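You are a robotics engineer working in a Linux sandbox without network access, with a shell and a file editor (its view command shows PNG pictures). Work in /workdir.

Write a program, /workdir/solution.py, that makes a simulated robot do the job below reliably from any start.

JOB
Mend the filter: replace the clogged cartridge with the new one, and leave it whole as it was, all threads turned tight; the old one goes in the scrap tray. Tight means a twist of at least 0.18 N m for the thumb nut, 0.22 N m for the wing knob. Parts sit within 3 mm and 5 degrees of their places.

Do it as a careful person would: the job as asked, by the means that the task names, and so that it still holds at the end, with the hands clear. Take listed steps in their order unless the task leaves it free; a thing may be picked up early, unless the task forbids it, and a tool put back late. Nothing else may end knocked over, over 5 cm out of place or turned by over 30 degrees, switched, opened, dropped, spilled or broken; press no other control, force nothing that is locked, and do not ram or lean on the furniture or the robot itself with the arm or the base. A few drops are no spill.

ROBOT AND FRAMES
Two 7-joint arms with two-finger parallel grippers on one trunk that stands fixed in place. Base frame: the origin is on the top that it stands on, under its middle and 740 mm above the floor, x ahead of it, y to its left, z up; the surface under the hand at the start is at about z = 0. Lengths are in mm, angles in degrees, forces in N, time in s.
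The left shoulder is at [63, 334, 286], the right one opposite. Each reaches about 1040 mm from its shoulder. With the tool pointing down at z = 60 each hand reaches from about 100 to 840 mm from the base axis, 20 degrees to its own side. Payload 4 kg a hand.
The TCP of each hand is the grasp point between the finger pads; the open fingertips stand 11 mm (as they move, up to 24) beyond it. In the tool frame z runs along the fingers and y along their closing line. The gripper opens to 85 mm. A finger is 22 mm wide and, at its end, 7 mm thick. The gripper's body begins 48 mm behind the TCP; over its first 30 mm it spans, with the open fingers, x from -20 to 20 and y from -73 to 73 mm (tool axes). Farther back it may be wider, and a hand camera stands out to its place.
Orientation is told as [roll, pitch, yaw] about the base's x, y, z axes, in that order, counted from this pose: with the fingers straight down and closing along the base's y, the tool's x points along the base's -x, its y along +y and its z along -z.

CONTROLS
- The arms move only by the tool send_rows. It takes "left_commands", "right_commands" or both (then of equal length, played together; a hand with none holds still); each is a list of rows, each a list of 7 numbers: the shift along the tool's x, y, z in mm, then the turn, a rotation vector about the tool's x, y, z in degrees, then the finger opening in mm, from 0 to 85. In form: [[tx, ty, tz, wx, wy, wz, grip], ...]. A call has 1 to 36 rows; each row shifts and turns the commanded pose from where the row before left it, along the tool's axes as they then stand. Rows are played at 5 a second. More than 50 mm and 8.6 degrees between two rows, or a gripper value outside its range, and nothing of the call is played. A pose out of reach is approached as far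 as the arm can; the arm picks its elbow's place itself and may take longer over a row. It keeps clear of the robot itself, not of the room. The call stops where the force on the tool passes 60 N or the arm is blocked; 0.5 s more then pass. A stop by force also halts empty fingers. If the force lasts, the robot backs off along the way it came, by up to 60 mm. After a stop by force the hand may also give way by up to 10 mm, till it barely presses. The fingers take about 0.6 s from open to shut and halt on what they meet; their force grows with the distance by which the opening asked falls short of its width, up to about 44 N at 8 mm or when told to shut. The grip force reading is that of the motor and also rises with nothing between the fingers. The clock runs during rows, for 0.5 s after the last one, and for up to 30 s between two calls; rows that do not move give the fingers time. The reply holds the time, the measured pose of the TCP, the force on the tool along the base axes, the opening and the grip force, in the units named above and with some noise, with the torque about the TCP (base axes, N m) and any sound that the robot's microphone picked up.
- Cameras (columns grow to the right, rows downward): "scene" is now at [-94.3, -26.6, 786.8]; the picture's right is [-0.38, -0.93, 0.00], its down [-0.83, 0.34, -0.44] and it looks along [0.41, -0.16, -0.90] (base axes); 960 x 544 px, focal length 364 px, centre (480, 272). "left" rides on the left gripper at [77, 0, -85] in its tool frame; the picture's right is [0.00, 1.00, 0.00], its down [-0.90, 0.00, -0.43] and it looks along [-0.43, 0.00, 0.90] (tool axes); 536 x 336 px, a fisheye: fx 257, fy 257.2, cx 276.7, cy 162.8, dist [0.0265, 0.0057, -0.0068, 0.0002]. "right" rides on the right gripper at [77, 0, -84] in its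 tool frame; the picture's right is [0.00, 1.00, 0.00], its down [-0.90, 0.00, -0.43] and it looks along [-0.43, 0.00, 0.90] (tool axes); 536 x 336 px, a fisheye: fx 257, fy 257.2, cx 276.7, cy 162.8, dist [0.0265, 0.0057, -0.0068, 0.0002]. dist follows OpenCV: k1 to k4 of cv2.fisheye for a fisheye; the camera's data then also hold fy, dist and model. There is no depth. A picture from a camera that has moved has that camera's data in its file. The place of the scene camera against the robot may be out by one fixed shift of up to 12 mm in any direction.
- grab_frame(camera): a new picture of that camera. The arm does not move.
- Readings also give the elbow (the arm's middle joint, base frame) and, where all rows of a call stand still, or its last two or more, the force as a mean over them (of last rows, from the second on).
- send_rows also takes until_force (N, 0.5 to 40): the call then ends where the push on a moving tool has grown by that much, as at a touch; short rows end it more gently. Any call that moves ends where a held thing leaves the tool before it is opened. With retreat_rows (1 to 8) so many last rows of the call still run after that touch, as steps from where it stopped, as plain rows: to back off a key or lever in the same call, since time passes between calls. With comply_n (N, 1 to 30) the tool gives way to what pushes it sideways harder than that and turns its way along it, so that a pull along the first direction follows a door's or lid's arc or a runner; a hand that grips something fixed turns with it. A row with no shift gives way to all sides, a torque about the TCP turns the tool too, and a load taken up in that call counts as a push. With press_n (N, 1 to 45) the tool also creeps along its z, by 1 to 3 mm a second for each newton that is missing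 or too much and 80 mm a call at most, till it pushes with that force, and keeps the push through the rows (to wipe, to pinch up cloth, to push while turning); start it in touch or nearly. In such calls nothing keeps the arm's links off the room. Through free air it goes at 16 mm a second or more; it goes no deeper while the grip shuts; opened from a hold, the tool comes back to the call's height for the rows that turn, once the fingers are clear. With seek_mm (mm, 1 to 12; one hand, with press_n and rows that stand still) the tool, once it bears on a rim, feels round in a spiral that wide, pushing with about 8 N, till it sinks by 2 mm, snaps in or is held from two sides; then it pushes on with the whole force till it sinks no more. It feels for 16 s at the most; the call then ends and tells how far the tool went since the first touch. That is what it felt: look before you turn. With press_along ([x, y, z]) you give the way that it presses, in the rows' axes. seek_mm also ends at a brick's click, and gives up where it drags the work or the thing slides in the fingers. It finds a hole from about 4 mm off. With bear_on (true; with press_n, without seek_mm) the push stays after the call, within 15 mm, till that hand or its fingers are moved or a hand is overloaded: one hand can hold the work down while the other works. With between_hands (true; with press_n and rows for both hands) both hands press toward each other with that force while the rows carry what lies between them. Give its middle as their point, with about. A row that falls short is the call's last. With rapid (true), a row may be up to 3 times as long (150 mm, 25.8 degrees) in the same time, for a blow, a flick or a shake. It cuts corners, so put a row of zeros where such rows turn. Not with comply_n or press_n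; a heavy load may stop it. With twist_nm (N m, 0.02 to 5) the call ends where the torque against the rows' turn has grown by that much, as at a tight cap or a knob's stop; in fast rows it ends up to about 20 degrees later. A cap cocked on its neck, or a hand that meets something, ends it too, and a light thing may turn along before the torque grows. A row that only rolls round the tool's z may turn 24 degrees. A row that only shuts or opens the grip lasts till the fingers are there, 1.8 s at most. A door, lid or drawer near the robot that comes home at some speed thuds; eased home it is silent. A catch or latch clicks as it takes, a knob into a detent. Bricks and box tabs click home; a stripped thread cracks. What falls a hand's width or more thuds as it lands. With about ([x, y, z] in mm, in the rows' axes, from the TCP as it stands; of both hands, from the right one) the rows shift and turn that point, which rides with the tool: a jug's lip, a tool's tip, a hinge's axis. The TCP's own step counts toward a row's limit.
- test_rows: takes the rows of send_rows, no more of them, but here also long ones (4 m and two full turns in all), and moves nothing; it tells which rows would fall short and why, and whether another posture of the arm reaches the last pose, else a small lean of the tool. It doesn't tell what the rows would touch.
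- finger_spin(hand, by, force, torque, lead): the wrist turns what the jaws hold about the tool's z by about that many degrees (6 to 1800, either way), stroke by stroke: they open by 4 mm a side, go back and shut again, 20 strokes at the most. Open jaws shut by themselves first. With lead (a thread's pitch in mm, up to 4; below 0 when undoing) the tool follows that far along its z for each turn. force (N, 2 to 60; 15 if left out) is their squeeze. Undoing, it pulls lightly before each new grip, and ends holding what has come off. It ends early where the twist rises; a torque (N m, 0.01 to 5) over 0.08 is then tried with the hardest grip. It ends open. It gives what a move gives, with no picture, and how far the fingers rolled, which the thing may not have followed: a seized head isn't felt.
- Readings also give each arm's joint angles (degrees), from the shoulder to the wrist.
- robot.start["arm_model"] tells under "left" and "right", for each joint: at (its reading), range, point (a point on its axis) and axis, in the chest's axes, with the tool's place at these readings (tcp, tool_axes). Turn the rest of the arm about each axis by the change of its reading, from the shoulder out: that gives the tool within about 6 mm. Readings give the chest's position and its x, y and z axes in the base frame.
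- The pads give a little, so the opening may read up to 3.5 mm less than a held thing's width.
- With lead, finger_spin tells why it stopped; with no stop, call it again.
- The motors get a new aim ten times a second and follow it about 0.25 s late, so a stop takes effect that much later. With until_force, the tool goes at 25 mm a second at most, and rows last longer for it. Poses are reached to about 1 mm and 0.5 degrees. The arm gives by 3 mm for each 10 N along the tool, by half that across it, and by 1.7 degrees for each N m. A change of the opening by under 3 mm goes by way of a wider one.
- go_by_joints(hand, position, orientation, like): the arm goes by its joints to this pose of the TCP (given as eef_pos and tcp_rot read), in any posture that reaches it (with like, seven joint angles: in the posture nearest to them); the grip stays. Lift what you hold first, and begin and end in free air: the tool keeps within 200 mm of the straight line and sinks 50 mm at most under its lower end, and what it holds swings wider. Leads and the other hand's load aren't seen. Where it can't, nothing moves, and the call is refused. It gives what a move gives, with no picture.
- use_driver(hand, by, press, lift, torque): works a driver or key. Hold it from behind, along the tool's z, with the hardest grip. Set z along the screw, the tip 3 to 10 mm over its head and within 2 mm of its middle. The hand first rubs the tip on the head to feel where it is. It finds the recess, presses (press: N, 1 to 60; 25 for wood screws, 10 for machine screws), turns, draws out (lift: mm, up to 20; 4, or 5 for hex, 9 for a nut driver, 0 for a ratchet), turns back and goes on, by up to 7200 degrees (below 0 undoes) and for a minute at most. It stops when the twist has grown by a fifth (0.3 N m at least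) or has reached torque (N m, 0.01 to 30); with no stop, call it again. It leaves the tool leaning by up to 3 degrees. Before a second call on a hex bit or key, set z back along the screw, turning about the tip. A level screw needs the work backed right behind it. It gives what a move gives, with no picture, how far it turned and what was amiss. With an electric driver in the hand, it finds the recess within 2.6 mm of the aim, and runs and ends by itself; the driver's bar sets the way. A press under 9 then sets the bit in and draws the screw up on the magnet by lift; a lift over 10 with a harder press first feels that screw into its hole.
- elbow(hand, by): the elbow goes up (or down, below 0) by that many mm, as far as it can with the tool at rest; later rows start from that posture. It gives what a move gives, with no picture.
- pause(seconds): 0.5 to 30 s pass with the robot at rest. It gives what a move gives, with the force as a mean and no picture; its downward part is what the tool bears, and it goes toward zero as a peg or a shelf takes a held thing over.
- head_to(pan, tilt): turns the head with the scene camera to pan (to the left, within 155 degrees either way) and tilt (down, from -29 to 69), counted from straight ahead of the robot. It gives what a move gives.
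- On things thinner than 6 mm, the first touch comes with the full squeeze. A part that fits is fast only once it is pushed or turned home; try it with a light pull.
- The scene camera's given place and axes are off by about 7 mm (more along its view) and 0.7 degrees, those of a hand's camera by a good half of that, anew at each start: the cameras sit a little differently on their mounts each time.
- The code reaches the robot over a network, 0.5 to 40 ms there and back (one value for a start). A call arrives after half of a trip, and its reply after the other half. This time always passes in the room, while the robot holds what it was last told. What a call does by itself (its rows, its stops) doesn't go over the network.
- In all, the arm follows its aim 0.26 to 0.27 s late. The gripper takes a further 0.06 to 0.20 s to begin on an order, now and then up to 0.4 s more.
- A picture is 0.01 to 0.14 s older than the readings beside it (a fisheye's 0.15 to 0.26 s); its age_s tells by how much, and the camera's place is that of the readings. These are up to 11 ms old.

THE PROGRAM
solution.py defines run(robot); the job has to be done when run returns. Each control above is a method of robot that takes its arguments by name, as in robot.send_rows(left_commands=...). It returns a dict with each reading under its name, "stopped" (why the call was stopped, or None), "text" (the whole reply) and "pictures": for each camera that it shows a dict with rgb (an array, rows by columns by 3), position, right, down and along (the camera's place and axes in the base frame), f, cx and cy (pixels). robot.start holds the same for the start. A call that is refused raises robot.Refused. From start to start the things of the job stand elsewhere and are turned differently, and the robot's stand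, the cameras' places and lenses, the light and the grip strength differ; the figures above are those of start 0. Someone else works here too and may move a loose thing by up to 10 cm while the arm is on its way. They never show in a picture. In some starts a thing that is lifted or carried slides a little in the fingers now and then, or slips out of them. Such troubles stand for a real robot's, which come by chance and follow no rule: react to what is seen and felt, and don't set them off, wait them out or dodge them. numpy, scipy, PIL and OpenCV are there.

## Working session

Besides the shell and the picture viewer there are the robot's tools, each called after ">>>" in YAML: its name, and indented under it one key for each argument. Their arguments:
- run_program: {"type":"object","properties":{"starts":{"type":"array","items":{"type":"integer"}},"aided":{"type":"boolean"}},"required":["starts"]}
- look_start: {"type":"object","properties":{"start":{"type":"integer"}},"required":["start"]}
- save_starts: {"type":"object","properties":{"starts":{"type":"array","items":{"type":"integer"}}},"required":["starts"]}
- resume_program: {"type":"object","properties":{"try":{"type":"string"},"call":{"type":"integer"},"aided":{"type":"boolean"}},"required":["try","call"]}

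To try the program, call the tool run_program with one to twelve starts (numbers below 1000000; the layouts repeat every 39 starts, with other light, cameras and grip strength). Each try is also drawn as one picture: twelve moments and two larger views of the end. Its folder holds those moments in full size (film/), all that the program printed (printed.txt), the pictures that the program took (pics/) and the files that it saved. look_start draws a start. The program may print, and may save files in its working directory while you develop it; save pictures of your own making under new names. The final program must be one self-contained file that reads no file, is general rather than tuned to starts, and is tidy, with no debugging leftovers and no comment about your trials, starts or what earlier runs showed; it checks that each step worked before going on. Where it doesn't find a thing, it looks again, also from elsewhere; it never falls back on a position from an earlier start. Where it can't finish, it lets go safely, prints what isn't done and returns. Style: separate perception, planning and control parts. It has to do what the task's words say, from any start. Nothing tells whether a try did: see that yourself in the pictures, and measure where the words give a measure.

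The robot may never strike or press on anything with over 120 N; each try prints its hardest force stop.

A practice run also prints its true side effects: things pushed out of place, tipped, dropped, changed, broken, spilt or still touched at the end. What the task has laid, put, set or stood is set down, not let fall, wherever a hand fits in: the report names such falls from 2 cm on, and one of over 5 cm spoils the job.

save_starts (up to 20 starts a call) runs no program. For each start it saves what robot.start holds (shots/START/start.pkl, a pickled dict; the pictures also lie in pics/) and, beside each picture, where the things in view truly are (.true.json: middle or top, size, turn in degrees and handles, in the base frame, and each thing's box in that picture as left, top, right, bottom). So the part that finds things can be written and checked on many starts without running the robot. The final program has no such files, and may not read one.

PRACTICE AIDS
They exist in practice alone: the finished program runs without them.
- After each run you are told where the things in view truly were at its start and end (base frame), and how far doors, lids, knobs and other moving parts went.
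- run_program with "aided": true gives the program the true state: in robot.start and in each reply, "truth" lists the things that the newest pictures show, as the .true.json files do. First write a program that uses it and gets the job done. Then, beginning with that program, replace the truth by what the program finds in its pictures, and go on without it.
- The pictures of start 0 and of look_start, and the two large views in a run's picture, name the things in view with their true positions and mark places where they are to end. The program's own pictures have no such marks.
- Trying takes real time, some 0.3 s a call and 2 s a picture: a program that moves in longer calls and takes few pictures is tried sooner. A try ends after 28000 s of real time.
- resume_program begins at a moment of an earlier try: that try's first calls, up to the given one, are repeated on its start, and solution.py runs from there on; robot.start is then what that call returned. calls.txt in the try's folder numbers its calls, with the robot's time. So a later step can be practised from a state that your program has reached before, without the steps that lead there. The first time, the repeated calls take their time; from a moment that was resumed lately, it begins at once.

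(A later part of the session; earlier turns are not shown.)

```bash
cd /workdir; cat src/a_base.py; cat dev.py sab.py mk.py ed.py
```

```text
"""Mend the pump inlet filter: swap its cartridge and turn both threads tight.

The file has four parts: what is known of the things, perception, planning and control.
Lengths are in mm, angles in degrees. A tool pose is (x, y, z, yaw, lean): the fingers
close across the yaw's direction, and the wrist leans towards it.
"""
import contextlib
import itertools
from dataclasses import dataclass

import cv2
import numpy as np
from scipy import ndimage
from scipy.optimize import least_squares
from scipy.spatial.transform import Rotation


class Trouble(Exception):
    """A step of the job could not be done."""


class NoWay(Trouble):
    """The arm cannot get there safely."""


class Lost(Trouble):
    """The part is no longer between the fingers."""


# ======================================================================================
# Geometry and the things of the job
# ======================================================================================

def wrap(angle, period=360.0):
    return (angle + period / 2) % period - period / 2


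def heading(angle):
    angle = np.radians(angle)
    return np.stack([np.cos(angle), np.sin(angle)], -1)


def bearing(vector):
    return np.degrees(np.arctan2(vector[1], vector[0]))


def turn(axis, angle):
    return Rotation.from_euler(axis, angle, degrees=True).as_matrix()


def tool_axes(yaw, lean):
    """The tool's x, y and z as columns; takes arrays as well."""
    yaw, lean = np.broadcast_arrays(np.radians(yaw), np.radians(lean))
    cy, sy, cl, sl = np.cos(yaw), np.sin(yaw), np.cos(lean), np.sin(lean)
    rows = [[-cl * cy, -sy, -sl * cy], [-cl * sy, cy, -sl * sy], [sl, 0 * sl, -cl]]
    return np.stack([np.stack(row, -1) for row in rows], -2)


def ring(radius, z, count=32):
    return np.c_[radius * heading(np.arange(count) * 360.0 / count), np.full(count, float(z))]


def cylinder(radius, bottom, top):
    return np.vstack([ring(radius, bottom), ring(radius, top)])


def rectangle(half_x, half_y, z, count=6):
    corners = np.array([[1, 1], [-1, 1], [-1, -1], [1, -1], [1, 1]]) * [half_x, half_y]
    outline = np.vstack([np.linspace(a, b, count, endpoint=False) for a, b in zip(corners, corners[1:])])
    return np.c_[outline, np.full(len(outline), float(z))]


def box(half_x, half_y, bottom, top):
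    return np.vstack([rectangle(half_x, half_y, bottom), rectangle(half_x, half_y, top)])


def round_box(half_x, half_y, radius, bottom, top):
    corners = box(half_x - radius, half_y - radius, bottom, top)[::6]
    return (corners[:, None] + ring(radius, 0, 12)).reshape(-1, 3)


def finger_tip(gap):
    """How far the fingertips stand beyond the TCP at this opening."""
    return 11 + 13 * np.sqrt(max(0.0, 1 - (gap / 85) ** 2))


@dataclass
class Place:
    """Where a thing is: the middle of its foot, and its axes as columns."""
    origin: np.ndarray
    axes: np.ndarray

    @classmethod
    def upright(cls, xy, z=0.0, yaw=0.0):
        return cls(np.array([xy[0], xy[1], z], float), turn("z", yaw))

    @classmethod
    def of_tool(cls, pose):
        return cls(np.array(pose[:3], float), tool_axes(pose[3], pose[4]))

    @property
    def xy(self):
        return self.origin[:2]

    @property
    def z(self):
        return self.origin[2]

    @property
    def yaw(self):
        return bearing(self.axes[:, 0])

    @property
    def tilt(self):
        return np.degrees(np.arccos(np.clip(self.axes[2, 2], -1, 1)))

    @property
    def tool_pose(self):
        axes = self.axes
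        return np.r_[self.origin, bearing(axes[:, 1]) - 90, np.degrees(np.arctan2(axes[2, 0], -axes[2, 2]))]

    @property
    def inverse(self):
        return Place(-self.origin @ self.axes, self.axes.T)

    def __matmul__(self, other):
        return Place(self.put(other.origin), self.axes @ other.axes)

    def lowest(self, points):
        return self.put(points)[:, 2].min()

    def put(self, points):
        return np.asarray(points) @ self.axes.T + self.origin

    def nudged(self, change, about=np.zeros(3)):
        """Shifted, and turned about a point by a rotation vector, all in its own axes."""
        spin = Rotation.from_rotvec(change[3:6], degrees=True).as_matrix()
        return self @ Place(change[:3] + about - spin @ about, spin)

    def apart(self, other):
        """The distance and the angle between two places."""
        angle = Rotation.from_matrix(self.axes.T @ other.axes).magnitude()
        return np.linalg.norm(self.origin - other.origin), np.degrees(angle)


@dataclass(eq=False)
class Part:
    """A thing of the job. Its own frame has the origin in the middle of its foot, z up."""
    name: str
    marks: dict             # the convex pieces that show each of its colours
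    veils: tuple = ()       # pieces of no telling colour; with those of the first colour, they are all of it
    seat: float = 0.0       # height of its foot in the whole filter
    entry: float = 0.0      # height of its foot where, on its way down, it first needs to be centred
    grip: float = 0.0       # height of the TCP over its foot
    lean: float = 0.0       # of the hand that holds it
    width: float = 0.0      # between the fingers
    opening: float = 0.0    # that goes round it
    handle: tuple = ()      # the height on its axis and the width at which it is taken when it has toppled
    pitch: float = 0.0      # of its thread
    travel: float = 0.0     # along its thread, from seated to free
    twist: float = 0.0      # N m from which it is tight
    period: float = 0.0     # of the yaws at which the hand fits it; 0 if it is round
    has_top: bool = True    # False if it is the same either way up

    def __post_init__(self):
        self.solids = [*next(iter(self.marks.values())), *self.veils]
        self.points = np.vstack(self.solids)
        self.radius = np.linalg.norm(self.points[:, :2], axis=1).max()
        self.height = self.points[:, 2].max()
        self.middle = np.array([0.0, 0.0, self.height / 2])


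REACH = 1150.0              # nothing farther from the robot belongs to the job
TRAY_FLOOR = 4.0
TRAY_SIDES = (73.0, 63.5)   # half lengths
PLATE = (75.0, 65.0, 4.0)   # half length along the hose barbs, half width, thickness
HEAD_RADIUS = 50.0
HEAD_TOP = 35.0
ROD_TOP = 130.0

FILTER = Part("filter", {
    "slate": [box(*PLATE[:2], 0, 8), cylinder(HEAD_RADIUS, 0, HEAD_TOP)],
    "brass": [box(24, 9, 8, 26) + [side * 73, 0, 0] for side in (-1, 1)],
    "black": [cylinder(HEAD_RADIUS, 0, HEAD_TOP), cylinder(4, 0, ROD_TOP)]})
KNOB = Part("wing knob", {
    "red": [np.vstack([ring(11.1, 0), ring(8.7, 23)]), np.vstack([box(20.6, 3.3, 8, 23), box(23, 3.3, 12, 21.4)])]},
    seat=116, entry=ROD_TOP, grip=27, width=20, opening=60, handle=(17, 46),
    pitch=1.0, travel=6.2, twist=0.22, period=180)
BOWL = Part("bowl", {
    "glass": [np.vstack([ring(47.5, 0), ring(46.4, 69), ring(42, 72)]), cylinder(16.7, 70, 88.5)],
    "black": [cylinder(16.7, 70, 88.5)]},
    seat=28, entry=60, grip=99, width=34, opening=62, handle=(88, 34))
NUT = Part("thumb nut", {"brass": [cylinder(25, 0, 3.3), cylinder(12.7, 0, 19)]},
           seat=75, entry=ROD_TOP, grip=29, width=24.5, opening=42, handle=(2, 50),
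           pitch=1.25, travel=7.8, twist=0.18)
CARTRIDGE = dict(seat=HEAD_TOP, entry=45, grip=27, lean=35, width=55.3, opening=80, handle=(20, 57), has_top=False)
OLD = Part("clogged cartridge", {"black": [cylinder(28.9, 0, 40)]}, **CARTRIDGE)
NEW = Part("new cartridge", {"black": [cylinder(28.9, 0, 5), cylinder(28.9, 35, 40)]},
           veils=(cylinder(27.5, 5, 35),), **CARTRIDGE)
TRAY = Part("scrap tray", {"yellow": [round_box(*TRAY_SIDES, 6, 0, 39)]}, period=90)


class Kinematics:
    """One arm's joints and links; all methods work on many postures at once."""

    HAND = np.array([[0, 45, -8, 14], [0, -45, -8, 14], [0, 52, -38, 20], [0, -52, -38, 20],
                     [0, 50, -65, 24], [0, -50, -65, 24], [0, 0, -70, 26], [0, 0, -110, 42],
                     [77, 0, -85, 20], [50, 0, -105, 20], [55, 25, -160, 28], [55, -25, -160, 28],
                     [0, 0, -150, 46], [0, 0, -200, 48], [0, 0, -255, 48]], float)

    def __init__(self, start, side):
        model = start["arm_model"][side]
        chest, origin = np.array(start["chest axes"]).T, np.array(start["chest position"])
        self.zero = np.array(model["at"], float)
        self.limits = np.array(model["range"], float)
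        self.points = np.array(model["point"]) @ chest.T + origin
        self.directions = np.array(model["axis"]) @ chest.T
        self.directions /= np.linalg.norm(self.directions, axis=1, keepdims=True)
        self.tcp = chest @ model["tcp"] + origin
        self.axes = chest @ np.array(model["tool_axes"]).T
        self.shoulder = self.points[1]

    def forward(self, joints):
        """The TCP, the tool's axes, and a point and the direction of each joint's axis."""
        spin, shift = np.tile(np.eye(3), (len(joints), 1, 1)), np.zeros((len(joints), 3))
        points, directions = [], []
        for point, direction, angle in zip(self.points, self.directions, np.radians(joints - self.zero).T):
            points.append(spin @ point + shift)
            directions.append(spin @ direction)
            spin = spin @ Rotation.from_rotvec(np.outer(angle, direction)).as_matrix()
            shift = points[-1] - spin @ point
        return spin @ self.tcp + shift, spin @ self.axes, np.stack(points, 1), np.stack(directions, 1)

    def follow(self, joints, poses):
        """One step of least joint motion towards the poses, as the arm's controller takes it."""
        tcp, axes, points, directions = self.forward(joints)
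        jacobian = np.concatenate([np.cross(directions, tcp[:, None] - points) / 1000, directions], 2)
        twist = tool_axes(poses[:, 3], poses[:, 4]) @ axes.transpose(0, 2, 1)
        error = np.c_[(poses[:, :3] - tcp) / 1000, Rotation.from_matrix(twist).as_rotvec()]
        gram = jacobian.transpose(0, 2, 1) @ jacobian + 2e-5 * np.eye(6)
        return joints + np.degrees(jacobian @ np.linalg.solve(gram, error[..., None]))[..., 0]

    def balls(self, joints):
        """The TCP, and balls (x, y, z, radius) that stand for the hand, forearm and upper arm."""
        tcp, axes, points, _ = self.forward(joints)
        hand = self.HAND[:, :3] @ axes.transpose(0, 2, 1) + tcp[:, None]
        share = np.linspace(0, 1, 7)[:-1, None]
        links = [points[:, [a]] + share * (points[:, [b]] - points[:, [a]]) for a, b in ((5, 3), (3, 1))]
        radii = np.r_[self.HAND[:, 3], np.full(2 * len(share), 54.0)]
        centres = np.concatenate([hand, *links], 1)
        return tcp, np.concatenate([centres, np.tile(radii[:, None], (len(joints), 1, 1))], 2)

    def elbow_swing(self, joints):
        """How far the elbow is from the upright plane through the shoulder and the wrist."""
        points = self.forward(joints)[2]
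        wrist, elbow = (points[:, joint, :2] - points[:, 1, :2] for joint in (5, 3))
        return (wrist[:, 0] * elbow[:, 1] - wrist[:, 1] * elbow[:, 0]) / np.linalg.norm(wrist, axis=1)

    def base_balls(self):
        return np.array([[*self.shoulder[:2], z, 54.0] for z in np.linspace(0, self.shoulder[2], 8)])


def stand_balls():
    """Balls that stand for the post between the arms and the pole that carries the head."""
    post = [[0, 0, 25, 54], [45, 0, 92, 30], [10, 0, 92, 32], [-30, 0, 70, 45]]
    pole = np.linspace([-20, 0, 120, 24], [-150, 0, 660, 24], 20)
    return np.vstack([post, pole])


# ---------------- development hooks (not part of the final program) ----------------
import pickle as _pk, time as _time, sys as _sys
import builtins as _b
np.set_printoptions(precision=1, suppress=True, linewidth=200, legacy='1.25')
_dbg = []
def print(*a):
    line = ' '.join(map(str, a)).replace('array', ''); _dbg.append(line)
    if line.startswith(('Stopped', 'real', '!')): _b.print(line[:200])
    if len(_dbg) % 20 == 0: open('debug.txt', 'w').write('\n'.join(_dbg) + '\n')
_call = Link.call
_state = {'last': {}, 'n': 0, 'rel': None, 'job': None, 'log': [], 'inspect': 0}
_NAMES = {'bowl': 'filter bowl'}
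def _dev_call(self, control, **arguments):
    reply = _call(self, control, **arguments)
    _state['n'] += 1
    job = _state['job']
    T = {t['name']: t for t in reply.get('truth', []) if 'centre' in t}
    held = job.hand.holding if job and job.hand else None
    if reply.get('stopped') and 'until_force' not in arguments and 'twist_nm' not in arguments or reply.get('heard') or 'out of reach' in reply.get('text', '') and control != 'elbow':
        print(f"    [call {_state['n']} {control}] stopped={str(reply.get('stopped'))[:150]} heard={reply.get('heard')}", [l[:120] for l in reply['text'].split('\n') if 'out of reach' in l])
    for name, t in T.items():
        old = _state['last'].get(name)
        if held and name == _NAMES.get(held.name, held.name):
            h = job.hand
            rel = h.place.inverse.put(t['centre']) - h.held.put(held.middle)
            if _state['rel'] is None or _state['rel'][0] != name or np.abs(rel - _state['rel'][1]).max() > 2:
                print(f"    [call {_state['n']} t={self.reading['clock']}] in hand {name}: off {rel.round(1)} tilt {t['tilt']} tcp z {h.position[2]} gap {h.gap}")
                _state['rel'] = (name, rel)
        elif old and (np.linalg.norm(np.subtract(t['centre'], old['centre'])) > 8 or abs(t['tilt'] - old['tilt']) > 3):
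            print(f"    [call {_state['n']} t={self.reading['clock']}] MOVED {name}: {old['centre']} -> {t['centre']} tilt {t['tilt']} yaw {t['yaw']}", job.hand.position if job.hand else '')
        _state['last'][name] = t
    if control == 'grab_frame':
        f = _sys._getframe(3)
        if f.f_code.co_name == 'view': _spot = f.f_locals['spot']; f = f.f_back
        else: _spot = None
        W = job.world
        _state['log'].append(dict(n=_state['n'], camera=arguments['camera'], pic=reply['pictures'][arguments['camera']],
            reading={k: v for k, v in self.reading.items() if k not in ('pictures', 'text', 'truth')}, truth=dict(_state['last']),
            held=held and held.name, mount=job.eyes.mount.copy(), where=f.f_code.co_name + '/' + f.f_back.f_code.co_name,
            spot=_spot, things=W.filter and [(p.name, q.origin, q.axes) for p, q in W.things()],
            part=getattr(f.f_locals.get('part'), 'name', None), side=job.hand and job.hand.side))
    return reply
Link.call = _dev_call
_played = Hand.played
def _dev_played(self, rows, stopped):
    aim = self.aim
    for row in rows:
        aim = aim.nudged(np.array(row[:6]))
    shift, angle = aim.apart(self.place)
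    if not stopped and (shift > 7 or angle > 3.5):
        print(f"    [call {_state['n']}] {self.side} off aim {shift:.1f} mm {angle:.1f} deg, {len(rows)} rows, q {self.joints}")
    _played(self, rows, stopped)
Hand.played = _dev_played
_init = Job.__init__
def _dev_init(self, robot):
    _init(self, robot); _state['job'] = self
    _state['last'].update({t['name']: t for t in robot.start.get('truth', []) if 'centre' in t})
    _state['rng'] = np.random.default_rng(int(abs(robot.start['pictures']['scene']['position'][0]) * 1000 + abs(robot.start['left_eef_pos'][0]) * 10))
Job.__init__ = _dev_init
_steps = Job.steps
def _dev_steps(self):
    def wrap_step(index, step):
        def go():
            _state['step'] = index
            if self.hand:
                W = self.world
                _pk.dump(dict(n=_state['n'], side=self.hand.side, mount=self.eyes.mount, filter=(W.filter.origin, W.filter.axes), table=W.table.__dict__,
                    tight=[p.name for p in W.tight], places={p.name: (q.origin, q.axes) for p, q in W.places.items()}, opening=self.hand.opening, last=_state['last']), open(f'state{index}.pkl', 'wb'))
                print(f'    [state{index} saved after call {_state["n"]}]')
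            step()
        return go
    steps = [(name, wrap_step(i, step)) for i, (name, step) in enumerate(_steps(self))]
    if RESUME:
        S = _pk.load(open(f'/workdir/runs/{RESUME[0]}/state{RESUME[1]}.pkl', 'rb')); W = self.world
        P = {p.name: p for p in (KNOB, BOWL, NUT, OLD, NEW, TRAY)}
        self.hand = self.hands[S['side'] == 'right']; self.hand.opening = S['opening']
        self.eyes.mount = S['mount']
        W.filter = Place(*S['filter']); W.table = TableMap.__new__(TableMap); W.table.__dict__.update(S['table'])
        W.tight = {P[n] for n in S['tight']}; W.places = {P[n]: Place(*q) for n, q in S['places'].items()}
        self.planner = self.planner_for(self.hand); _state['n'] = S['n']; _state['last'].update(S['last'])
        steps = steps[RESUME[1]:RESUME[2]]
    return steps
Job.steps = _dev_steps
RESUME = None
_run = run
def run(robot):
    t = _time.time()
    try:
        _run(robot)
    finally:
        _pk.dump(_state['log'], open('log.pkl', 'wb'))
        print('real time', round(_time.time() - t), 'calls', _state['n'], 'clock', _state['job'].link.reading['clock'], 'slips', sum('slipped' in l for l in _dbg), 'seeks', sum('it sank' in l for l in _dbg))
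        open('debug.txt', 'w').write('\n'.join(_dbg) + '\n')

# deliberate test drops: each part once, on its way back (the old cartridge on its way out)
_dropped = set()
def _sabotaged(method):
    def wrapper(self, part, *a):
        rng, hand = _state['rng'], self.hand
        if part not in _dropped and not a and part in SAB_PARTS:
            _dropped.add(part)
            mode = rng.choice(SAB_MODES)
            if mode == 'topple':
                lean = part.lean + rng.choice([70, 80]) * (1 if part.lean == 0 else -1)
                if part is NUT or part is KNOB: lean = rng.choice([85, 100])
                z = max(hand.hang(lean) + rng.uniform(10, 40), 60 + 90 * (lean > 90))
                ends = self.planner.parking(hand.joints, hand.pose, part, z, lean, hand.load(), [])
                try: hand.follow([self.go_over(ends)])
                except NoWay: pass
            else:
                xy = self.world.filter.xy + heading(rng.uniform(0, 360)) * (rng.uniform(0, 12) if mode == 'rod' else rng.uniform(20, 110))
                self.go_over(approaches(hand.pose, [*xy, 150 + hand.hang(part.lean)], (part.lean,)))
            print(f'! test drop {part.name} {mode} from {hand.pose.round()}')
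            hand.grip(85); hand.send(hand.still(4)); hand.grip(85)
            hand.rise(TRAVEL)
            raise Lost('test drop')
        return method(self, part, *a)
    return wrapper
Job.put_on = _sabotaged(Job.put_on); Job.scrap = _sabotaged(Job.scrap)
SAB_PARTS = (OLD, NEW, NUT, BOWL, KNOB); SAB_MODES = ['topple', 'topple', 'near', 'rod']
import sys,glob
src=''.join(open(f).read() for f in sorted(glob.glob('src/[a-y]_*.py')))
open('core.py','w').write(src)
extra=''.join(open(f).read() for f in sys.argv[1:] if f!='-')
if len(sys.argv)>1: open('solution.py','w').write(src+extra)
def sub(f,a,b,n=1):
    f={'a':'src/a_base.py','b':'src/b_see.py','c':'src/c_plan.py','d':'src/d_control.py'}.get(f,f)
    s=open(f).read(); assert s.count(a)==n,(f,a,s.count(a)); open(f,'w').write(s.replace(a,b))
def between(f,a,b,new):
    f={'a':'src/a_base.py','b':'src/b_see.py','c':'src/c_plan.py','d':'src/d_control.py'}.get(f,f)
    s=open(f).read(); assert s.count(a)==1,(a,s.count(a)); i=s.index(a); j=s.index(b,i+len(a)); open(f,'w').write(s[:i]+new+s[j:])
```

```bash
cd /workdir; cat src/b_see.py
```

```text
# ======================================================================================
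# Perception
# ======================================================================================

class View:
    """A picture with its camera. `mount` is the camera's error: shift and turn in its own axes."""

    def __init__(self, picture, mount=np.zeros(6)):
        self.picture = picture
        self.rgb = np.asarray(picture["rgb"], np.float32)
        self.size = self.rgb.shape[1], self.rgb.shape[0]
        self.focal = np.array([picture["f"], picture.get("fy", picture["f"])], float)
        self.centre = np.array([picture["cx"], picture["cy"]], float)
        self.fisheye = np.array(picture["dist"], float) if picture.get("model") == "fisheye" else None
        self.remount(mount)

    def remount(self, mount):
        axes = np.array([self.picture[key] for key in ("right", "down", "along")], float)
        self.position = np.array(self.picture["position"], float) + mount[:3] @ axes
        self.axes = Rotation.from_rotvec(np.radians(mount[3:])).as_matrix() @ axes

    def _bend(self, angle):
        return angle * np.polyval(np.r_[self.fisheye[::-1], 1.0], angle ** 2)

    def project(self, points):
        local = (np.asarray(points, float) - self.position) @ self.axes.T
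        if self.fisheye is None:
            scale = 1 / np.maximum(local[..., 2], 1.0)
        else:
            aside = np.hypot(local[..., 0], local[..., 1]) + 1e-9
            scale = self._bend(np.minimum(np.arctan2(aside, local[..., 2]), 1.6)) / aside
        return local[..., :2] * scale[..., None] * self.focal + self.centre

    def rays(self, pixels):
        flat = (np.asarray(pixels, float) - self.centre) / self.focal
        bent = np.linalg.norm(flat, axis=-1, keepdims=True) + 1e-9
        angle = np.arctan(bent) if self.fisheye is None else bent
        for _ in range(0 if self.fisheye is None else 6):
            angle = angle * bent / self._bend(angle)
        return np.concatenate([flat / bent * np.sin(angle), np.cos(angle)], -1) @ self.axes

    def on_level(self, pixels, z):
        rays = self.rays(pixels)
        return self.position + rays * (z - self.position[2]) / np.minimum(rays[..., 2:], -1e-3)

    def sample(self, image, pixels, outside=0.0):
        grid = np.asarray(pixels, np.float32)
        return cv2.remap(image, grid[..., 0], grid[..., 1], cv2.INTER_LINEAR, borderValue=(outside,) * 3)

    def pixel_grid(self, step):
        columns, rows = (np.arange(0, length, step) + (step - 1) / 2 for length in self.size)
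        return np.stack(np.meshgrid(columns, rows), -1)

    def behind(self, balls):
        """Mask of the pixels that look at one of the balls."""
        offsets = balls[:, :3] - self.position
        distances = np.linalg.norm(offsets, axis=1)
        limits = np.sqrt(np.clip(distances ** 2 - balls[:, 3] ** 2, 0, None))
        coarse = (self.rays(self.pixel_grid(4)) @ offsets.T > limits).any(-1)
        return cv2.resize(coarse.astype(np.uint8), self.size, interpolation=cv2.INTER_NEAREST) > 0

    def beyond_lens(self):
        """Mask of the black corners of a fisheye's picture."""
        return np.linalg.norm(self.pixel_grid(1) - self.centre, axis=-1) > 1.1 * self.focal[0]

    def _outlines(self, solids, place):
        """The solids' points in the picture, and the solids' indices from far to near."""
        points = [place.put(solid) for solid in solids]
        order = np.argsort([-np.linalg.norm(solid.mean(0) - self.position) for solid in points])
        return [np.clip(self.project(solid), -4000, 4000).astype(np.float32) for solid in points], list(order)

    def patch(self, solids, place, veils=()):
        """The window of the picture that holds the solids, and their mask within it, less what the veils hide."""
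        flats, order = self._outlines([*solids, *veils], place)
        first = np.clip(np.vstack(flats).min(0).astype(int) - 1, 0, np.subtract(self.size, 1))
        last = np.clip(np.vstack(flats).max(0).astype(int) + 2, first + 1, self.size)
        mask = np.zeros((last - first)[::-1], np.uint8)
        for index in order:
            hull = cv2.convexHull(np.round((flats[index] - first) * 8).astype(np.int32))
            cv2.fillConvexPoly(mask, hull, int(index < len(solids)), shift=3)
        return np.s_[first[1]:last[1], first[0]:last[0]], mask > 0

    def covered(self, solids, place, margin=0):
        """Mask of the pixels that show the solids."""
        mask = np.zeros(self.size[::-1], np.uint8)
        window, mask[window] = self.patch(solids, place)
        return cv2.dilate(mask, np.ones((2 * margin + 1,) * 2, np.uint8)) > 0

    def contour(self, solids, place, veils=(), spacing=2.0):
        """Points of the solids' joint outline, in their own frame, and its outward normals."""
        flats, order = self._outlines([*solids, *veils], place)
        hulls = [cv2.convexHull(flat, returnPoints=False)[:, 0] for flat in flats]
        points, normals = [], []
        for index, (solid, flat, hull) in enumerate(zip(solids, flats, hulls)):
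            loop = np.r_[hull, hull[0]]
            steps = np.diff(flat[loop], axis=0)
            lengths = np.r_[0, np.cumsum(np.linalg.norm(steps, axis=1))]
            at = np.linspace(0, lengths[-1], int(np.clip(lengths[-1] / spacing, 12, 400)), endpoint=False)
            own = np.stack([np.interp(at, lengths, column) for column in solid[loop].T], 1)
            along = steps[np.minimum(np.searchsorted(lengths, at, "right") - 1, len(steps) - 1)]
            outward = along[:, ::-1] * [1, -1] / (np.linalg.norm(along, axis=1, keepdims=True) + 1e-9)
            beyond = self.project(place.put(own)) + 1.5 * outward
            others = [flats[other][hulls[other]] for other in order
                      if other in order[order.index(index) + 1:] or index != other < len(solids)]
            bare = [all(cv2.pointPolygonTest(other, tuple(pixel), False) < 0 for other in others) for pixel in beyond]
            points.append(own[bare])
            normals.append(outward[bare])
        return np.vstack(points), np.vstack(normals)


class Colours:
    """How much each pixel looks like one of the job's colours, from 0 to 1, in the table's light."""

    ALIKE = {"red": {"red"}, "brass": {"brass", "yellow"}, "yellow": {"brass", "yellow"},
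             "black": {"black"}, "glass": {"black", "slate"}}

    def __init__(self, view, hidden):
        rgb = cv2.GaussianBlur(view.rgb, (0, 0), 0.6)
        ground = view.on_level(view.pixel_grid(4), 0.0)
        near = (ground[..., 0] > 0) & (ground[..., 0] < 900) & (np.abs(ground[..., 1]) < 380) & ~hidden[::4, ::4]
        samples = rgb[::4, ::4][near if near.sum() > 300 else ~hidden[::4, ::4]]
        weakest = samples.min(1)
        white = np.median(samples[weakest >= np.percentile(weakest, 60)], axis=0)
        self.balanced = rgb / white
        self.light = self.balanced.mean(2)
        red, green, blue = np.moveaxis(self.balanced, 2, 0)
        self.redness = (red - green) / (red + green + 0.06)
        self.yellowness = (green - blue) / (green + blue + 0.06)
        self.blueness = cv2.GaussianBlur((blue - red) / (blue + red + 0.06), (0, 0), 1.0)

    @staticmethod
    def _ramp(value, low, high):
        return np.clip((value - low) / (high - low), 0, 1).astype(np.float32)

    def __getitem__(self, colour):
        ramp, redness, yellowness = self._ramp, self.redness, self.yellowness
        if colour == "red":
            return ramp(redness, 0.2, 0.4) * ramp(redness - yellowness, 0.0, 0.2)
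        if colour == "yellow":
            return ramp(yellowness, 0.2, 0.4) * ramp(redness, 0.35, 0.25)
        if colour == "brass":
            return ramp(yellowness, 0.1, 0.3) * ramp(redness, 0.35, 0.25)
        if colour == "black":
            grey = ramp(np.maximum(redness, yellowness), 0.4, 0.25) * ramp(self.blueness, 0.06, 0.035)
            return ramp(self.light, 0.55, 0.35) * grey
        if colour == "glass":
            return np.maximum(ramp(self.light, 0.92, 0.82) * ramp(self.blueness, 0.012, 0.03), self["black"])
        if colour == "slate":
            return ramp(self.light, 0.7, 0.55) * ramp(np.maximum(redness, yellowness), 0.1, 0.03)
        return ramp(self.light, 0.4, 0.6) * ramp(np.maximum(abs(redness), abs(yellowness)), 0.09, 0.05)


def blobs(evidence, least=6):
    """The area and middle of each patch in an evidence image, the largest first."""
    _, _, stats, middles = cv2.connectedComponentsWithStats((evidence > 0.5).astype(np.uint8))
    patches = [(area, middle) for area, middle in zip(stats[1:, cv2.CC_STAT_AREA], middles[1:]) if area >= least]
    return sorted(patches, key=lambda patch: -patch[0])


class Outline:
    """The outline of some solids in a picture, matched to the edges of their colour."""

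    SHIFT = 24      # pixels by which a first guess may be out

    def __init__(self, picture, solids, colour, hidden, veils=()):
        self.view, self.rgb, self.solids, self.veils = picture.view, picture.colours.balanced, solids, veils
        self.evidence, self.hidden = picture.colours[colour], hidden
        shown = self.evidence * ~hidden
        self.filled = np.maximum(shown, ndimage.binary_fill_holes(shown > 0.5))
        self.gain = np.pad((2 * self.filled - 1) * ~hidden, self.SHIFT).astype(np.float32)

    def match(self, place, reach):
        """Seeks, along each normal, the step from the colour to something else."""
        points, normals = self.view.contour(self.solids, place, self.veils)
        pixels = self.view.project(place.put(points))
        offsets = np.arange(-reach - 2, reach + 2.1, 0.5)
        lines = pixels[:, None] + offsets[:, None] * normals[:, None]
        rgb, inside = self.view.sample(self.rgb, lines), self.view.sample(self.evidence, lines)
        covered = self.view.sample(self.hidden.astype(np.float32), lines, 1.0) > 0
        step = np.linalg.norm(rgb[:, 6:-2] - rgb[:, 2:-6], axis=2)
        fits = inside[:, :-8] * (1 - 0.7 * inside[:, 8:]) * ~(covered[:, :-8] | covered[:, 8:])
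        rows, best = np.arange(len(pixels)), (np.sqrt(step) * fits).argmax(1)
        near = np.clip(best[:, None] + np.arange(-4, 5), 0, step.shape[1] - 1)
        peak = step[rows[:, None], near]
        weights = np.clip(peak - 0.5 * peak.max(1, keepdims=True), 1e-9, None)
        targets = pixels + (offsets[4:-4][near] * weights).sum(1)[:, None] / weights.sum(1)[:, None] * normals
        self.in_view = ~covered[:, len(offsets) // 2 - 4:len(offsets) // 2 + 5].any(1)
        found = (fits[rows, best] > 0.35) & (step[rows, best] > 0.05) & self.in_view
        self.points, self.normals, self.targets = points[found], normals[found], targets[found]

    def gaps(self, place):
        return ((self.view.project(place.put(self.points)) - self.targets) * self.normals).sum(1)

    def quality(self, place):
        """The share of the outline in view that lies on an edge; less where little is in view."""
        on_edge = np.count_nonzero(np.abs(self.gaps(place)) < 1.5)
        return on_edge / max(np.count_nonzero(self.in_view), 0.4 * len(self.in_view))

    def inside(self, place):
        """The evidence at the pixels within the outline."""
        window, mask = self.view.patch(self.solids, place, self.veils)
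        return self.filled[window][mask & ~self.hidden[window]]

    def aligned(self, place, pixel, z):
        """The place, shifted on the level `z` near the pixel to where it covers the colour best."""
        (rows, columns), mask = self.view.patch(self.solids, place, self.veils)
        around = self.gain[rows.start:rows.stop + 2 * self.SHIFT, columns.start:columns.stop + 2 * self.SHIFT]
        gains = cv2.matchTemplate(around, mask.astype(np.float32), cv2.TM_CCORR)
        shifts = np.indices(gains.shape)[::-1].reshape(2, -1).T - self.SHIFT
        shift = shifts[(gains.ravel() - (shifts ** 2).sum(1) / 20).argmax()]
        return Place(place.origin + self.view.on_level(pixel + shift, z) - self.view.on_level(pixel, z), place.axes)


def fit(outlines, placer, guess, leeway, reaches):
    """The values, within about `leeway` of the guess, for which `placer` puts each outline on its edges."""
    values = guess = np.array(guess, float)

    def misses(trial):
        gaps = [outline.gaps(place) for outline, place in zip(outlines, placer(trial))]
        return np.concatenate(gaps + [(trial - guess) / leeway])

    for reach in reaches:
        for outline, place in zip(outlines, placer(values)):
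            outline.match(place, reach)
        values = least_squares(misses, values, loss="soft_l1", f_scale=0.5, max_nfev=15).x
    return values


def calibrate(pictures, guess):
    """The filter's place, the knob's, and the hand camera's error, from views of the whole filter."""
    def placer(values):
        for picture in pictures:
            picture.view.remount(values[4:])
        return ([Place.upright(values, 0.0, values[2])] * len(pictures)
                + [Place.upright(values, KNOB.seat, values[3])] * len(pictures))

    outlines, upper = [], [*FILTER.marks["brass"], *FILTER.marks["black"], cylinder(BOWL.radius, 0, 110)]
    for picture in pictures:
        hidden = picture.hidden | picture.view.covered(upper, guess, 4)
        outlines.append(Outline(picture, [box(*PLATE[:2], 0, PLATE[2])], "slate", hidden))
    leeway = np.array([30, 30, 30, 90, 4, 4, 4, 0.6, 0.6, 0.6])
    values = fit(outlines, placer, [*guess.xy, guess.yaw, 0, *np.zeros(6)], leeway, (12, 8, 4))
    knobs = [Outline(picture, KNOB.solids, "red", picture.hidden) for picture in pictures]
    values[3] = max(np.arange(0, 180, 5.0), key=lambda yaw: sum(
        outline.inside(Place.upright(values, KNOB.seat, yaw)).sum() for outline in knobs))
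    values = fit(outlines + knobs, placer, values, leeway, (6, 3, 2))
    places = placer(values)
    quality = np.mean([outline.quality(place) for outline, place in zip(outlines + knobs, places)])
    return places[0], places[-1], values[4:], quality


def finger_solids(gap):
    """The fingers of a hand with this opening, in the tool's frame."""
    def slab(z, inner, outer):
        return rectangle(12, (outer - inner) / 2, z) + [0, (inner + outer) / 2, 0]

    tip, face = finger_tip(gap), gap / 2
    pad = np.vstack([slab(tip - 2, face, face + 9), slab(tip - 16, face, face + 13), slab(tip - 44, face, face + 13)])
    links = np.vstack([slab(tip - 34, face + 2, 0.85 * face + 36), slab(-80, face / 2, 86)])
    return [solid * [1, side, 1] for solid in (pad, links) for side in (-1, 1)] + [box(20, 30, -80, -55)]


class Picture:
    """A view, its colours, and the mask of what the robot itself hides in it."""

    def __init__(self, view, hidden):
        self.view, self.hidden, self.colours = view, hidden, Colours(view, hidden)

    def masked(self, things, colours=None, margin=2):
        """The robot's mask together with the things, or with what they show of some colours."""
        mask = self.hidden.copy()
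        for thing, place in things:
            for colour, solids in thing.marks.items():
                if colours is None or colour in colours:
                    mask |= self.view.covered([*solids, *thing.veils], place, margin)
        return mask

    def find_filter(self):
        """The whole filter: a red knob at its height over a slate plate with two brass barbs."""
        view, (half_x, half_y, top) = self.view, PLATE
        plate = np.array([[x, y, top] for x in np.linspace(6 - half_x, half_x - 6, 14)
                          for y in np.linspace(6 - half_y, half_y - 6, 12) if np.hypot(x, y) > 55 and abs(y) > 12])
        barbs = np.array([[side * x, 0, 18] for side in (-1, 1) for x in (62, 72, 82, 90)], float)
        around = np.array([point for point in rectangle(half_x + 10, half_y + 10, 0, 10) if abs(point[1]) > 16])
        probes = [(plate, self.colours["slate"], 0.4), (barbs, self.colours["brass"], 0.3),
                  (around, self.colours["table"], 0.3)]
        shifts = np.stack(np.meshgrid(*[np.arange(-12, 13, 4.0)] * 2, [0.0]), -1).reshape(-1, 1, 3)
        best, found = 0.55, None
        for _, middle in blobs(self.colours["red"])[:15]:
            foot = view.on_level(middle, KNOB.seat + 0.7 * KNOB.height) * [1, 1, 0]
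            for yaw in np.arange(0, 180, 5.0) if np.linalg.norm(foot) < REACH else []:
                scores = sum(weight * view.sample(colour, view.project(points @ turn("z", yaw).T + foot + shifts)).mean(1)
                             for points, colour, weight in probes)
                if scores.max() > best:
                    best, found = scores.max(), Place.upright(foot + shifts[scores.argmax(), 0], yaw=yaw)
        return found


class Finder:
    """Fits a part's shape to its colours in some pictures.
    The other things are masked; with `alike_only`, just where they could be taken for the part."""

    # How far a fit may shift and turn the part, in its own axes.
    ON_TABLE = np.array([100, 100, 0, 0, 0, 100.0])
    ANYHOW = np.array([30, 30, 30, 40, 40, 40.0])

    def __init__(self, part, pictures, others=(), alike_only=False):
        self.part = part
        self.outlines = [
            Outline(picture, solids, colour, picture.masked(others, Colours.ALIKE[colour] if alike_only else None),
                    part.veils)
            for picture in pictures for colour, solids in part.marks.items()]

    def attitudes(self, toppled):
        """Ways in which the part may be turned, about as far apart as a fit can bridge."""
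        part, step = self.part, 30.0 if toppled else 15.0
        tilts = np.arange(0, 181 if part.has_top else 91, step) if toppled else [0.0]
        return [turn("ZYZ", [way, tilt, spin]) for tilt in tilts
                for way in np.linspace(0, 360, max(1, round(360 / step * np.sin(np.radians(tilt)))), endpoint=False)
                for spin in (np.arange(0, 180, step) if part.period else [0.0])]

    def overlap(self, place):
        return sum((2 * outline.inside(place) - 1).sum() for outline in self.outlines)

    def guesses(self, allowed, toppled=False, levels=(0.0,)):
        """For each patch of the part's colour, the ways of resting on a level that cover it best.
        `allowed` tells whether the part may rest at a point."""
        part, attitudes, guesses, taken = self.part, self.attitudes(toppled), [], []
        for outline in self.outlines[::len(part.marks)]:
            for (area, pixel), level in itertools.product(blobs(outline.filled, 20)[:25], levels):
                ground = np.r_[outline.view.on_level(pixel, level + part.middle[2])[:2], level]
                usual = len(outline.inside(Place.upright(ground, level)))
                if allowed(ground) and (0.08 if toppled and part.veils else 0.3) < area / max(usual, 1) < 3 and all(
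                        np.linalg.norm(ground - other) > 8 for other in taken):
                    taken.append(ground)
                    places = []
                    for axes in attitudes:
                        z = level - ((part.points - part.middle) @ axes[2]).min()
                        place = Place(outline.view.on_level(pixel, z) - axes @ part.middle, axes)
                        places.append(outline.aligned(place, pixel, z))
                    guesses += sorted(places, key=self.overlap)[-4 if toppled else -1:]
        return guesses

    def refine(self, guess, leeway):
        """The place near the guess that fits best, and how well it fits, from 0 to 1.
        A guess that lies on the table stays on it."""
        def placer(values):
            place = guess.nudged(np.eye(6)[leeway > 0].T @ values, self.part.middle)
            lowest = place.lowest(self.part.points)
            place.origin[2] -= lowest if on_table else min(lowest, 0.0)
            return itertools.repeat(place)

        on_table = guess.lowest(self.part.points) < 1
        area = max(outline.view.patch(self.part.solids, guess)[1].sum() for outline in self.outlines)
        reach = float(np.clip(np.sqrt(area) / 5, 3, 14))
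        values = fit(self.outlines, placer, 0 * leeway[leeway > 0], leeway[leeway > 0], (reach, reach, reach / 2 + 1, 3, 2))
        place = next(placer(values))
        insides = [outline.inside(place) for outline in self.outlines]
        return place, np.mean([outline.quality(place) * inside.sum() / max(len(inside), 1)
                               for outline, inside in zip(self.outlines, insides)])

    def ranked(self, guesses, leeway, least):
        """The refined guesses that fit at least so well, with their scores, the best first."""
        fits = [self.refine(guess, leeway) for guess in guesses]
        return sorted((pair for pair in fits if pair[1] >= least), key=lambda pair: -pair[1])


def locate(part, pictures, spot, things, may_rest_at):
    """How a part may lie near a spot, loose or on the rod: places with their scores, the best first."""
    axis = dict(things)[FILTER].xy
    finder = Finder(part, pictures, things, alike_only=True)
    guesses = finder.guesses(lambda point: np.linalg.norm(point[:2] - spot) < 110 and may_rest_at(point),
                             toppled=True, levels=(0.0, HEAD_TOP, NUT.seat, KNOB.seat))
    fits = finder.ranked(sorted(guesses, key=finder.overlap)[-14:], Finder.ANYHOW, 0.0)
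    if np.linalg.norm(spot - axis) < 110:
        finder = Finder(part, pictures)
        guesses = [max((Place.upright(axis, z) @ Place(np.zeros(3), axes) for axes in finder.attitudes(False)),
                       key=finder.overlap) for z in {part.seat, part.seat + 8, part.entry}]
        fits += finder.ranked(guesses, Finder.ANYHOW, 0.0)
    return sorted(fits, key=lambda pair: -pair[1])


class TableMap:
    """Where the table is bare, and where something unknown stands on it or the table ends."""

    CELL, CORNER, SHAPE = 5.0, np.array([-250.0, -800.0]), (290, 320)

    def __init__(self, picture, things, seed):
        view, light = picture.view, picture.colours.light
        known = ndimage.binary_dilation(picture.hidden, iterations=6) | picture.masked(things, margin=6)
        slope = ndimage.gaussian_gradient_magnitude(np.log(light + 0.05), 1.0)
        marked = ((slope > 0.035) | (picture.colours["table"] < 0.5)) & ~known
        cells = np.stack([*np.indices(self.SHAPE), np.zeros(self.SHAPE)], -1) * self.CELL + [*self.CORNER, 0]
        pixels = view.project(cells)
        seen = view.sample((~picture.hidden).astype(np.float32), pixels) > 0.99
        marked = view.sample(marked.astype(np.float32), pixels) > 0.3
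        labels, _ = ndimage.label(ndimage.binary_dilation(marked))
        marked &= np.bincount(labels.ravel())[labels] > 60
        labels, _ = ndimage.label(self._distance(marked) > 45)
        around = labels[np.linalg.norm(cells[..., :2] - seed, axis=-1) < 150]
        table = self._distance(labels == np.bincount(around[around > 0], minlength=2).argmax()) <= 45
        self.bare = self._distance(~(table & seen))
        self.open = self._distance(~table & seen) - self._distance(table | ~seen)

    def _distance(self, mask):
        return ndimage.distance_transform_edt(~mask) * self.CELL

    def _at(self, field, xy):
        index = np.clip(np.round((np.asarray(xy) - self.CORNER) / self.CELL).astype(int), 0, np.array(self.SHAPE) - 1)
        return field[index[..., 0], index[..., 1]]

    def bare_radius(self, xy):
        """How far round the points the table was seen to be bare."""
        return self._at(self.bare, xy)

    def open_radius(self, xy):
        """How far the points are from anything unknown; below zero within it."""
        return self._at(self.open, xy)
```

```bash
cd /workdir; for d in runs/032_*; do echo == $d; grep -E "cost [0-9]{3,}" $d/debug.txt | awk '{for(i=1;i<=NF;i++) if($i=="cost" && $(i+1)>300) print}' | cut -c1-150; grep -E "tight |stops|filter \[" $d/debug.txt | cut -c1-150; done
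```

```text
== runs/032_start20
  route to [ 107. -174.  188.   15.   45.] cost 362 
  filter [214.5 -50.2] knob 90.0 mount [-1.3 -1.6 -9.2  0.1 -0.1  0.4] 0.93
  new cartridge stops 0.1 over its place
turn the thumb nut tight (432 s)
  thumb nut stops 9.8 over its place
  thumb nut stops -1.3 over its place
  tight True 0.47 after 4 gap 23.6 [ 0.2  0.1 -0.1]
  bowl stops -0.1 over its place
turn the wing knob tight (613 s)
  wing knob stops -0.3 over its place
  tight True 0.54 after 54 gap 18.8 [-0.3 -0.2  0.1]
== runs/032_start26
  filter [114.7 150.5] knob 89.9 mount [ 0.1  1.7 -1.3  0.2  0.2 -0.4] 0.94
  new cartridge stops 0.2 over its place
turn the thumb nut tight (426 s)
  thumb nut stops -0.2 over its place
  tight False 0.35 after 66 gap 25.6 [0.1 0.1 0.1]
  tight False 0.39 after 66 gap 26.1 [-0.   0.1  0.1]
  tight True 0.35 after 0 gap 23.8 [ 0.1 -0.1  0. ]
  bowl stops -0.1 over its place
turn the wing knob tight (618 s)
  wing knob stops -0.7 over its place
  tight True 0.48 after 21 gap 18.8 [ 0. -0.  0.]
== runs/032_start28
  filter [600.6 -85.1] knob -0.2 mount [ 0.2  1.2 -0.7  0.2 -0.1 -0.1] 0.97
  new cartridge stops 0.2 over its place
turn the thumb nut tight (406 s)
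  thumb nut stops -0.2 over its place
  tight True 0.46 after 5 gap 23.3 [-0.1 -0.  -0.2]
  bowl stops -0.2 over its place
turn the wing knob tight (560 s)
  wing knob stops -0.1 over its place
  tight True 0.34 after 49 gap 18.8 [-0.1 -0.1 -0.1]
== runs/032_start35
  filter [264.5  50.5] knob 90.0 mount [-0.3  2.3 -2.9  0.2  0.5  0.4] 0.97
  new cartridge stops -0.3 over its place
turn the thumb nut tight (404 s)
  thumb nut stops -0.6 over its place
  tight True 0.47 after 2 gap 23.7 [ 0.  -0.1 -0.1]
  bowl stops -0.1 over its place
turn the wing knob tight (569 s)
  wing knob stops 0.0 over its place
  tight True 0.34 after 43 gap 18.4 [ 0.  -0.1 -0.1]
== runs/032_start37
  route to [ 220. -369.   31.   90.   35.] cost 400 [ 92. 177. 177. 177. 177. 139. 121.  97.  97.  97.  86.  86.  86.  86.  31.]
  filter [164.9 -49.9] knob 90.1 mount [-1.8  1.4  3.6  0.2 -0.5  0. ] 0.94
  new cartridge stops -0.1 over its place
turn the thumb nut tight (402 s)
  thumb nut stops -0.2 over its place
  tight True 0.47 after 3 gap 23.8 [-0.1 -0.2  0.2]
  bowl stops -0.2 over its place
turn the wing knob tight (571 s)
  wing knob stops -0.2 over its place
  tight True 0.45 after 46 gap 18.6 [ 0.1 -0.  -0. ]
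== runs/032_start7
  route to [ 270. -221.   31. -270.   35.] cost 324 [ 92. 179. 179. 179. 165. 146. 147. 147. 147. 146. 145. 140. 115.  89.  31.]
  filter [215.2  99.3] knob 90.1 mount [-1.1 -3.6 -2.7  0.3 -0.3  0.1] 0.93
  new cartridge stops 2.7 over its place
  new cartridge stops 1.5 over its place
turn the thumb nut tight (436 s)
  thumb nut stops -0.3 over its place
  tight True 0.47 after 4 gap 23.5 [-0.1 -0.  -0.1]
  bowl stops 0.1 over its place
turn the wing knob tight (596 s)
  wing knob stops -0.0 over its place
  tight True 0.43 after 45 gap 18.7 [ 0.1 -0.  -0.1]
```

```bash
cd /workdir; sed -n '/turn the thumb nut tight/,/fit the bowl/p' runs/032_start26/debug.txt | cut -c1-170; echo; sed -n '/fit the new cartridge/,/fit the bowl/p' runs/032_start20/debug.txt | cut -c1-170; echo; sed -n '/fit the new cartridge/,/fit the bowl/p' runs/032_start7/debug.txt | cut -c1-170
```

```text
turn the thumb nut tight (426 s)
    [state6 saved after call 167]
  route to [237. 195.  29. -17.   0.] cost 42 
  hand: thumb nut [(([237.8, 194.8]), 0.94), (([237.8, 194.8]), 0.94)]
  hand: thumb nut [(([237.4, 195. ]), 0.95), (([237.4, 195. ]), 0.95)]
  route to [115. 151. 112. -92.   0.] cost 20 [ 29.  74. 109. 156. 179. 179. 179. 179. 112.]
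    [call 181 t=445.8] in hand thumb nut: off [-0.5  0.   0.1] tilt 0 tcp z 75.0 gap 25.2
  thumb nut stops -0.2 over its place
  left 7.07 z 111.4 F [ 1.1 -2.1  2.5] T [-0.   0.1  0. ] gap 23.8 False
  left 6.45 z 110.5 F [ 1.4 -6.5  2.5] T [-0.1  0.1  0. ] gap 23.8 False
  left 5.82 z 109.1 F [3.8 0.  0.6] T [0.1 0.  0. ] gap 23.5 False
  left 5.20 z 108.7 F [ 2.5 -3.6  0.3] T [0.  0.2 0. ] gap 23.5 False
  left 4.57 z 108.9 F [ 0.9 -4.3  1.3] T [-0.   0.2  0. ] gap 23.6 False
  left 3.95 z 108.2 F [ 3.3 -1.2  1.5] T [ 0.1  0.1 -0. ] gap 23.7 False
  left 3.32 z 106.3 F [2.4 0.3 0.8] T [ 0.1  0.1 -0.1] gap 23.5 False
  left 2.70 z 106.8 F [ 3.4 -0.7  0.9] T [ 0.1  0.1 -0. ] gap 23.5 False
  left 2.07 z 105.2 F [ 1.4 -1.2  1.9] T [-0.1 -0.1  0. ] gap 23.6 False
  left 1.45 z 105.0 F [ 2.3 -2.1  0.4] T [0.  0.2 0. ] gap 23.5 False
  left 0.82 z 104.6 F [ 0.1 -3.6  2.4] T [0.1 0.1 0. ] gap 23.8 False
  left 0.21 z 103.9 F [ 0.9 -0.7 -0.1] T [-0.  -0.  -0.2] gap 23.3 True
  tight False 0.35 after 66 gap 25.6 [0.1 0.1 0.1]
  left 0.12 z 104.8 F [ 0.7 -0.7 -0.2] T [-0.1 -0.  -0. ] gap 23.7 True
  tight False 0.39 after 66 gap 26.1 [-0.   0.1  0.1]
  left 0.03 z 103.5 F [ 0.8 -0.8  0.6] T [-0.2 -0.1  0. ] gap 23.8 True
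  tight True 0.35 after 0 gap 23.8 [ 0.1 -0.1  0. ]
fit the bowl (587 s)

fit the new cartridge (362 s)
    [state5 saved after call 144]
  route to [  20. -198.   27. -330.   35.] cost 158 
  hand: new cartridge [(([  19.1, -197.9]), 0.98), (([  19.1, -197.9]), 0.98)]
    [call 148 t=369.0] MOVED new cartridge: [19.0, -198.0, 20.0] -> [-47.0, -189.0, 20.0] tilt 0 yaw 41.0 [  17.6 -196.3   67. ]
  hand: new cartridge [(([  10.6, -201.8]), 0.0)]
  route to [  19. -167.  210.   90.   25.] cost 220 
  route to [   7. -152.  206. -435.    0.] cost 143 
  route to [ 107. -174.  188.   15.   45.] cost 362 
  inspect: new cartridge [(([ -47., -189.,   20.]), 0, 0.95), (([ -47., -189.,   20.]), 0, 0.95), (([ -47., -189.,   20.]), 0, 0.94), (([ -47., -189.,   20.]), 0, 0.94)]
  route to [ -47. -189.   27.   30.   35.] cost 100 
    [call 174 t=417.1] in hand new cartridge: off [-0.3  0.1 -0.6] tilt 0 tcp z 58.0 gap 55.2
  route to [214. -50.  62.   0.  35.] cost 226 [ 57.  73.  73.  73.  73.  73.  73. 102. 121. 177. 178. 178. 178.  62.]
  new cartridge stops 0.1 over its place
turn the thumb nut tight (432 s)
    [state6 saved after call 182]
  route to [ 273. -210.   29.   90.    0.] cost 32 
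  hand: thumb nut [(([ 270.7, -208.7]), 0.93), (([ 270.7, -208.7]), 0.93)]
  hand: thumb nut [(([ 270.8, -208.4]), 0.95), (([ 270.8, -208.4]), 0.95)]
  route to [ 215.  -50.  112. -270.    0.] cost 21 [ 29.  74.  75.  84. 124. 179. 179. 179. 179. 112.]
    [call 198 t=452.3] in hand thumb nut: off [ 0.5 -0.7 -0.3] tilt 0 tcp z 74.2 gap 25.4
  thumb nut stops 9.8 over its place
  thumb nut stops -1.3 over its place
  left 7.38 z 109.9 F [ 3.1 -2.4  1.3] T [ 0.  -0.2  0. ] gap 25.4 False
  left 6.76 z 110.1 F [-0.2 -0.1  3.3] T [ 0.2 -0.1  0.1] gap 25.5 False
  left 6.13 z 110.7 F [-2.4  3.3  3.8] T [ 0.2 -0.1  0. ] gap 25.5 False
  left 5.51 z 109.1 F [-2.2  2.3  2.4] T [ 0.1 -0.1 -0. ] gap 25.5 False
  left 4.88 z 108.5 F [0.6 2.  0.9] T [ 0.  -0.1 -0. ] gap 25.8 False
  left 4.26 z 108.1 F [-0.7  1.9  0.7] T [ 0.1 -0.1 -0.1] gap 25.4 False
  left 3.63 z 107.3 F [ 3.2 -0.6  0.1] T [ 0.1 -0.1 -0. ] gap 25.7 False
  left 3.01 z 106.8 F [2.6 1.8 2.7] T [-0.  -0.1  0. ] gap 25.4 False
  left 2.38 z 106.1 F [ 0.  -2.5 -0.5] T [ 0.  -0.1 -0.1] gap 25.7 False
  left 1.76 z 105.6 F [-1.5 -0.5  0.7] T [ 0.2 -0.1  0. ] gap 25.5 False
  left 1.13 z 105.2 F [0.2 2.3 0.8] T [ 0.2 -0.2 -0. ] gap 25.0 False
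  left 0.51 z 104.3 F [-1.3 -2.6  2.6] T [0.1 0.1 0. ] gap 25.2 False
  left 0.18 z 104.1 F [ 0.  -2.2  0.1] T [ 0.   0.1 -0.6] gap 24.2 True
  tight True 0.47 after 4 gap 23.6 [ 0.2  0.1 -0.1]
fit the bowl (577 s)

fit the new cartridge (379 s)
    [state5 saved after call 158]
  route to [52. 90. 27. 45. 35.] cost 244 
  hand: new cartridge [(([58. , 93.6]), 0.98), (([58. , 93.6]), 0.98)]
  hand: new cartridge [(([57.9, 93.8]), 0.96), (([57.9, 93.8]), 0.95)]
  route to [216.  99.  62. -45.  35.] cost 145 [ 27.  72. 102. 119. 121. 177. 177. 177. 177.  62.]
    [call 176 t=406.7] in hand new cartridge: off [ 0.3 -0.1  0.3] tilt 0 tcp z 71.8 gap 54.4
    [call 177 t=410.4] in hand new cartridge: off [-2.7  0.   0.3] tilt 3 tcp z 176.5 gap 54.4
  new cartridge stops 2.7 over its place
  new cartridge stops 1.5 over its place
turn the thumb nut tight (436 s)
    [state6 saved after call 184]
  route to [337. 144.  29. -17.   0.] cost 38 
    [call 186] right off aim 7.4 mm 1.0 deg, 13 rows, q [ 53.7  43.  -10.6  79.7   8.3  58.9  97.6]
  hand: thumb nut [(([339.8, 142.4]), 0.96), (([339.8, 142.4]), 0.95)]
  hand: thumb nut [(([339.8, 142.5]), 0.97), (([339.8, 142.5]), 0.97)]
  route to [215.  99. 112. -92.   0.] cost 15 [ 29.  74. 101. 156. 179. 179. 179. 179. 112.]
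    [call 200 t=455.6] in hand thumb nut: off [ 0.7 -0.4 -0.1] tilt 0 tcp z 74.6 gap 23.7
  thumb nut stops -0.3 over its place
  left 7.49 z 111.6 F [-2.3  1.7  2.6] T [-0.   0.1 -0. ] gap 23.5 False
  left 6.86 z 110.4 F [-2.2  0.9  1.6] T [ 0.2  0.1 -0. ] gap 23.4 False
  left 6.24 z 110.2 F [-2.  -0.1  3.6] T [ 0.1 -0.1  0. ] gap 23.5 False
  left 5.61 z 109.6 F [ 4.1 -0.1  2.5] T [0.1 0.1 0. ] gap 23.4 False
  left 4.99 z 108.2 F [-0.3  1.1  0.7] T [ 0.1  0.2 -0. ] gap 23.8 False
  left 4.36 z 107.6 F [-1.7  1.9 -0.1] T [ 0. -0.  0.] gap 23.4 False
  left 3.74 z 108.3 F [-2.5  1.2  0.7] T [0.1 0.1 0. ] gap 23.4 False
  left 3.11 z 107.9 F [-1.6  1.6  2.6] T [ 0.1  0.1 -0. ] gap 23.7 False
  left 2.49 z 106.3 F [-2.1  0.7  2.3] T [0.2 0.  0. ] gap 23.9 False
  left 1.86 z 105.3 F [ 1.3 -2.2  1.3] T [ 0.2 -0.  -0. ] gap 23.7 False
  left 1.24 z 104.9 F [2.  1.  1.1] T [0.2 0.1 0. ] gap 23.4 False
  left 0.61 z 104.2 F [2.1 3.1 3.2] T [-0.1  0.   0. ] gap 23.6 False
  left 0.25 z 104.0 F [-1.8 -0.9 -0.2] T [-0.1 -0.1 -0.4] gap 24.2 True
  tight True 0.47 after 4 gap 23.5 [-0.1 -0.  -0.1]
fit the bowl (565 s)
```

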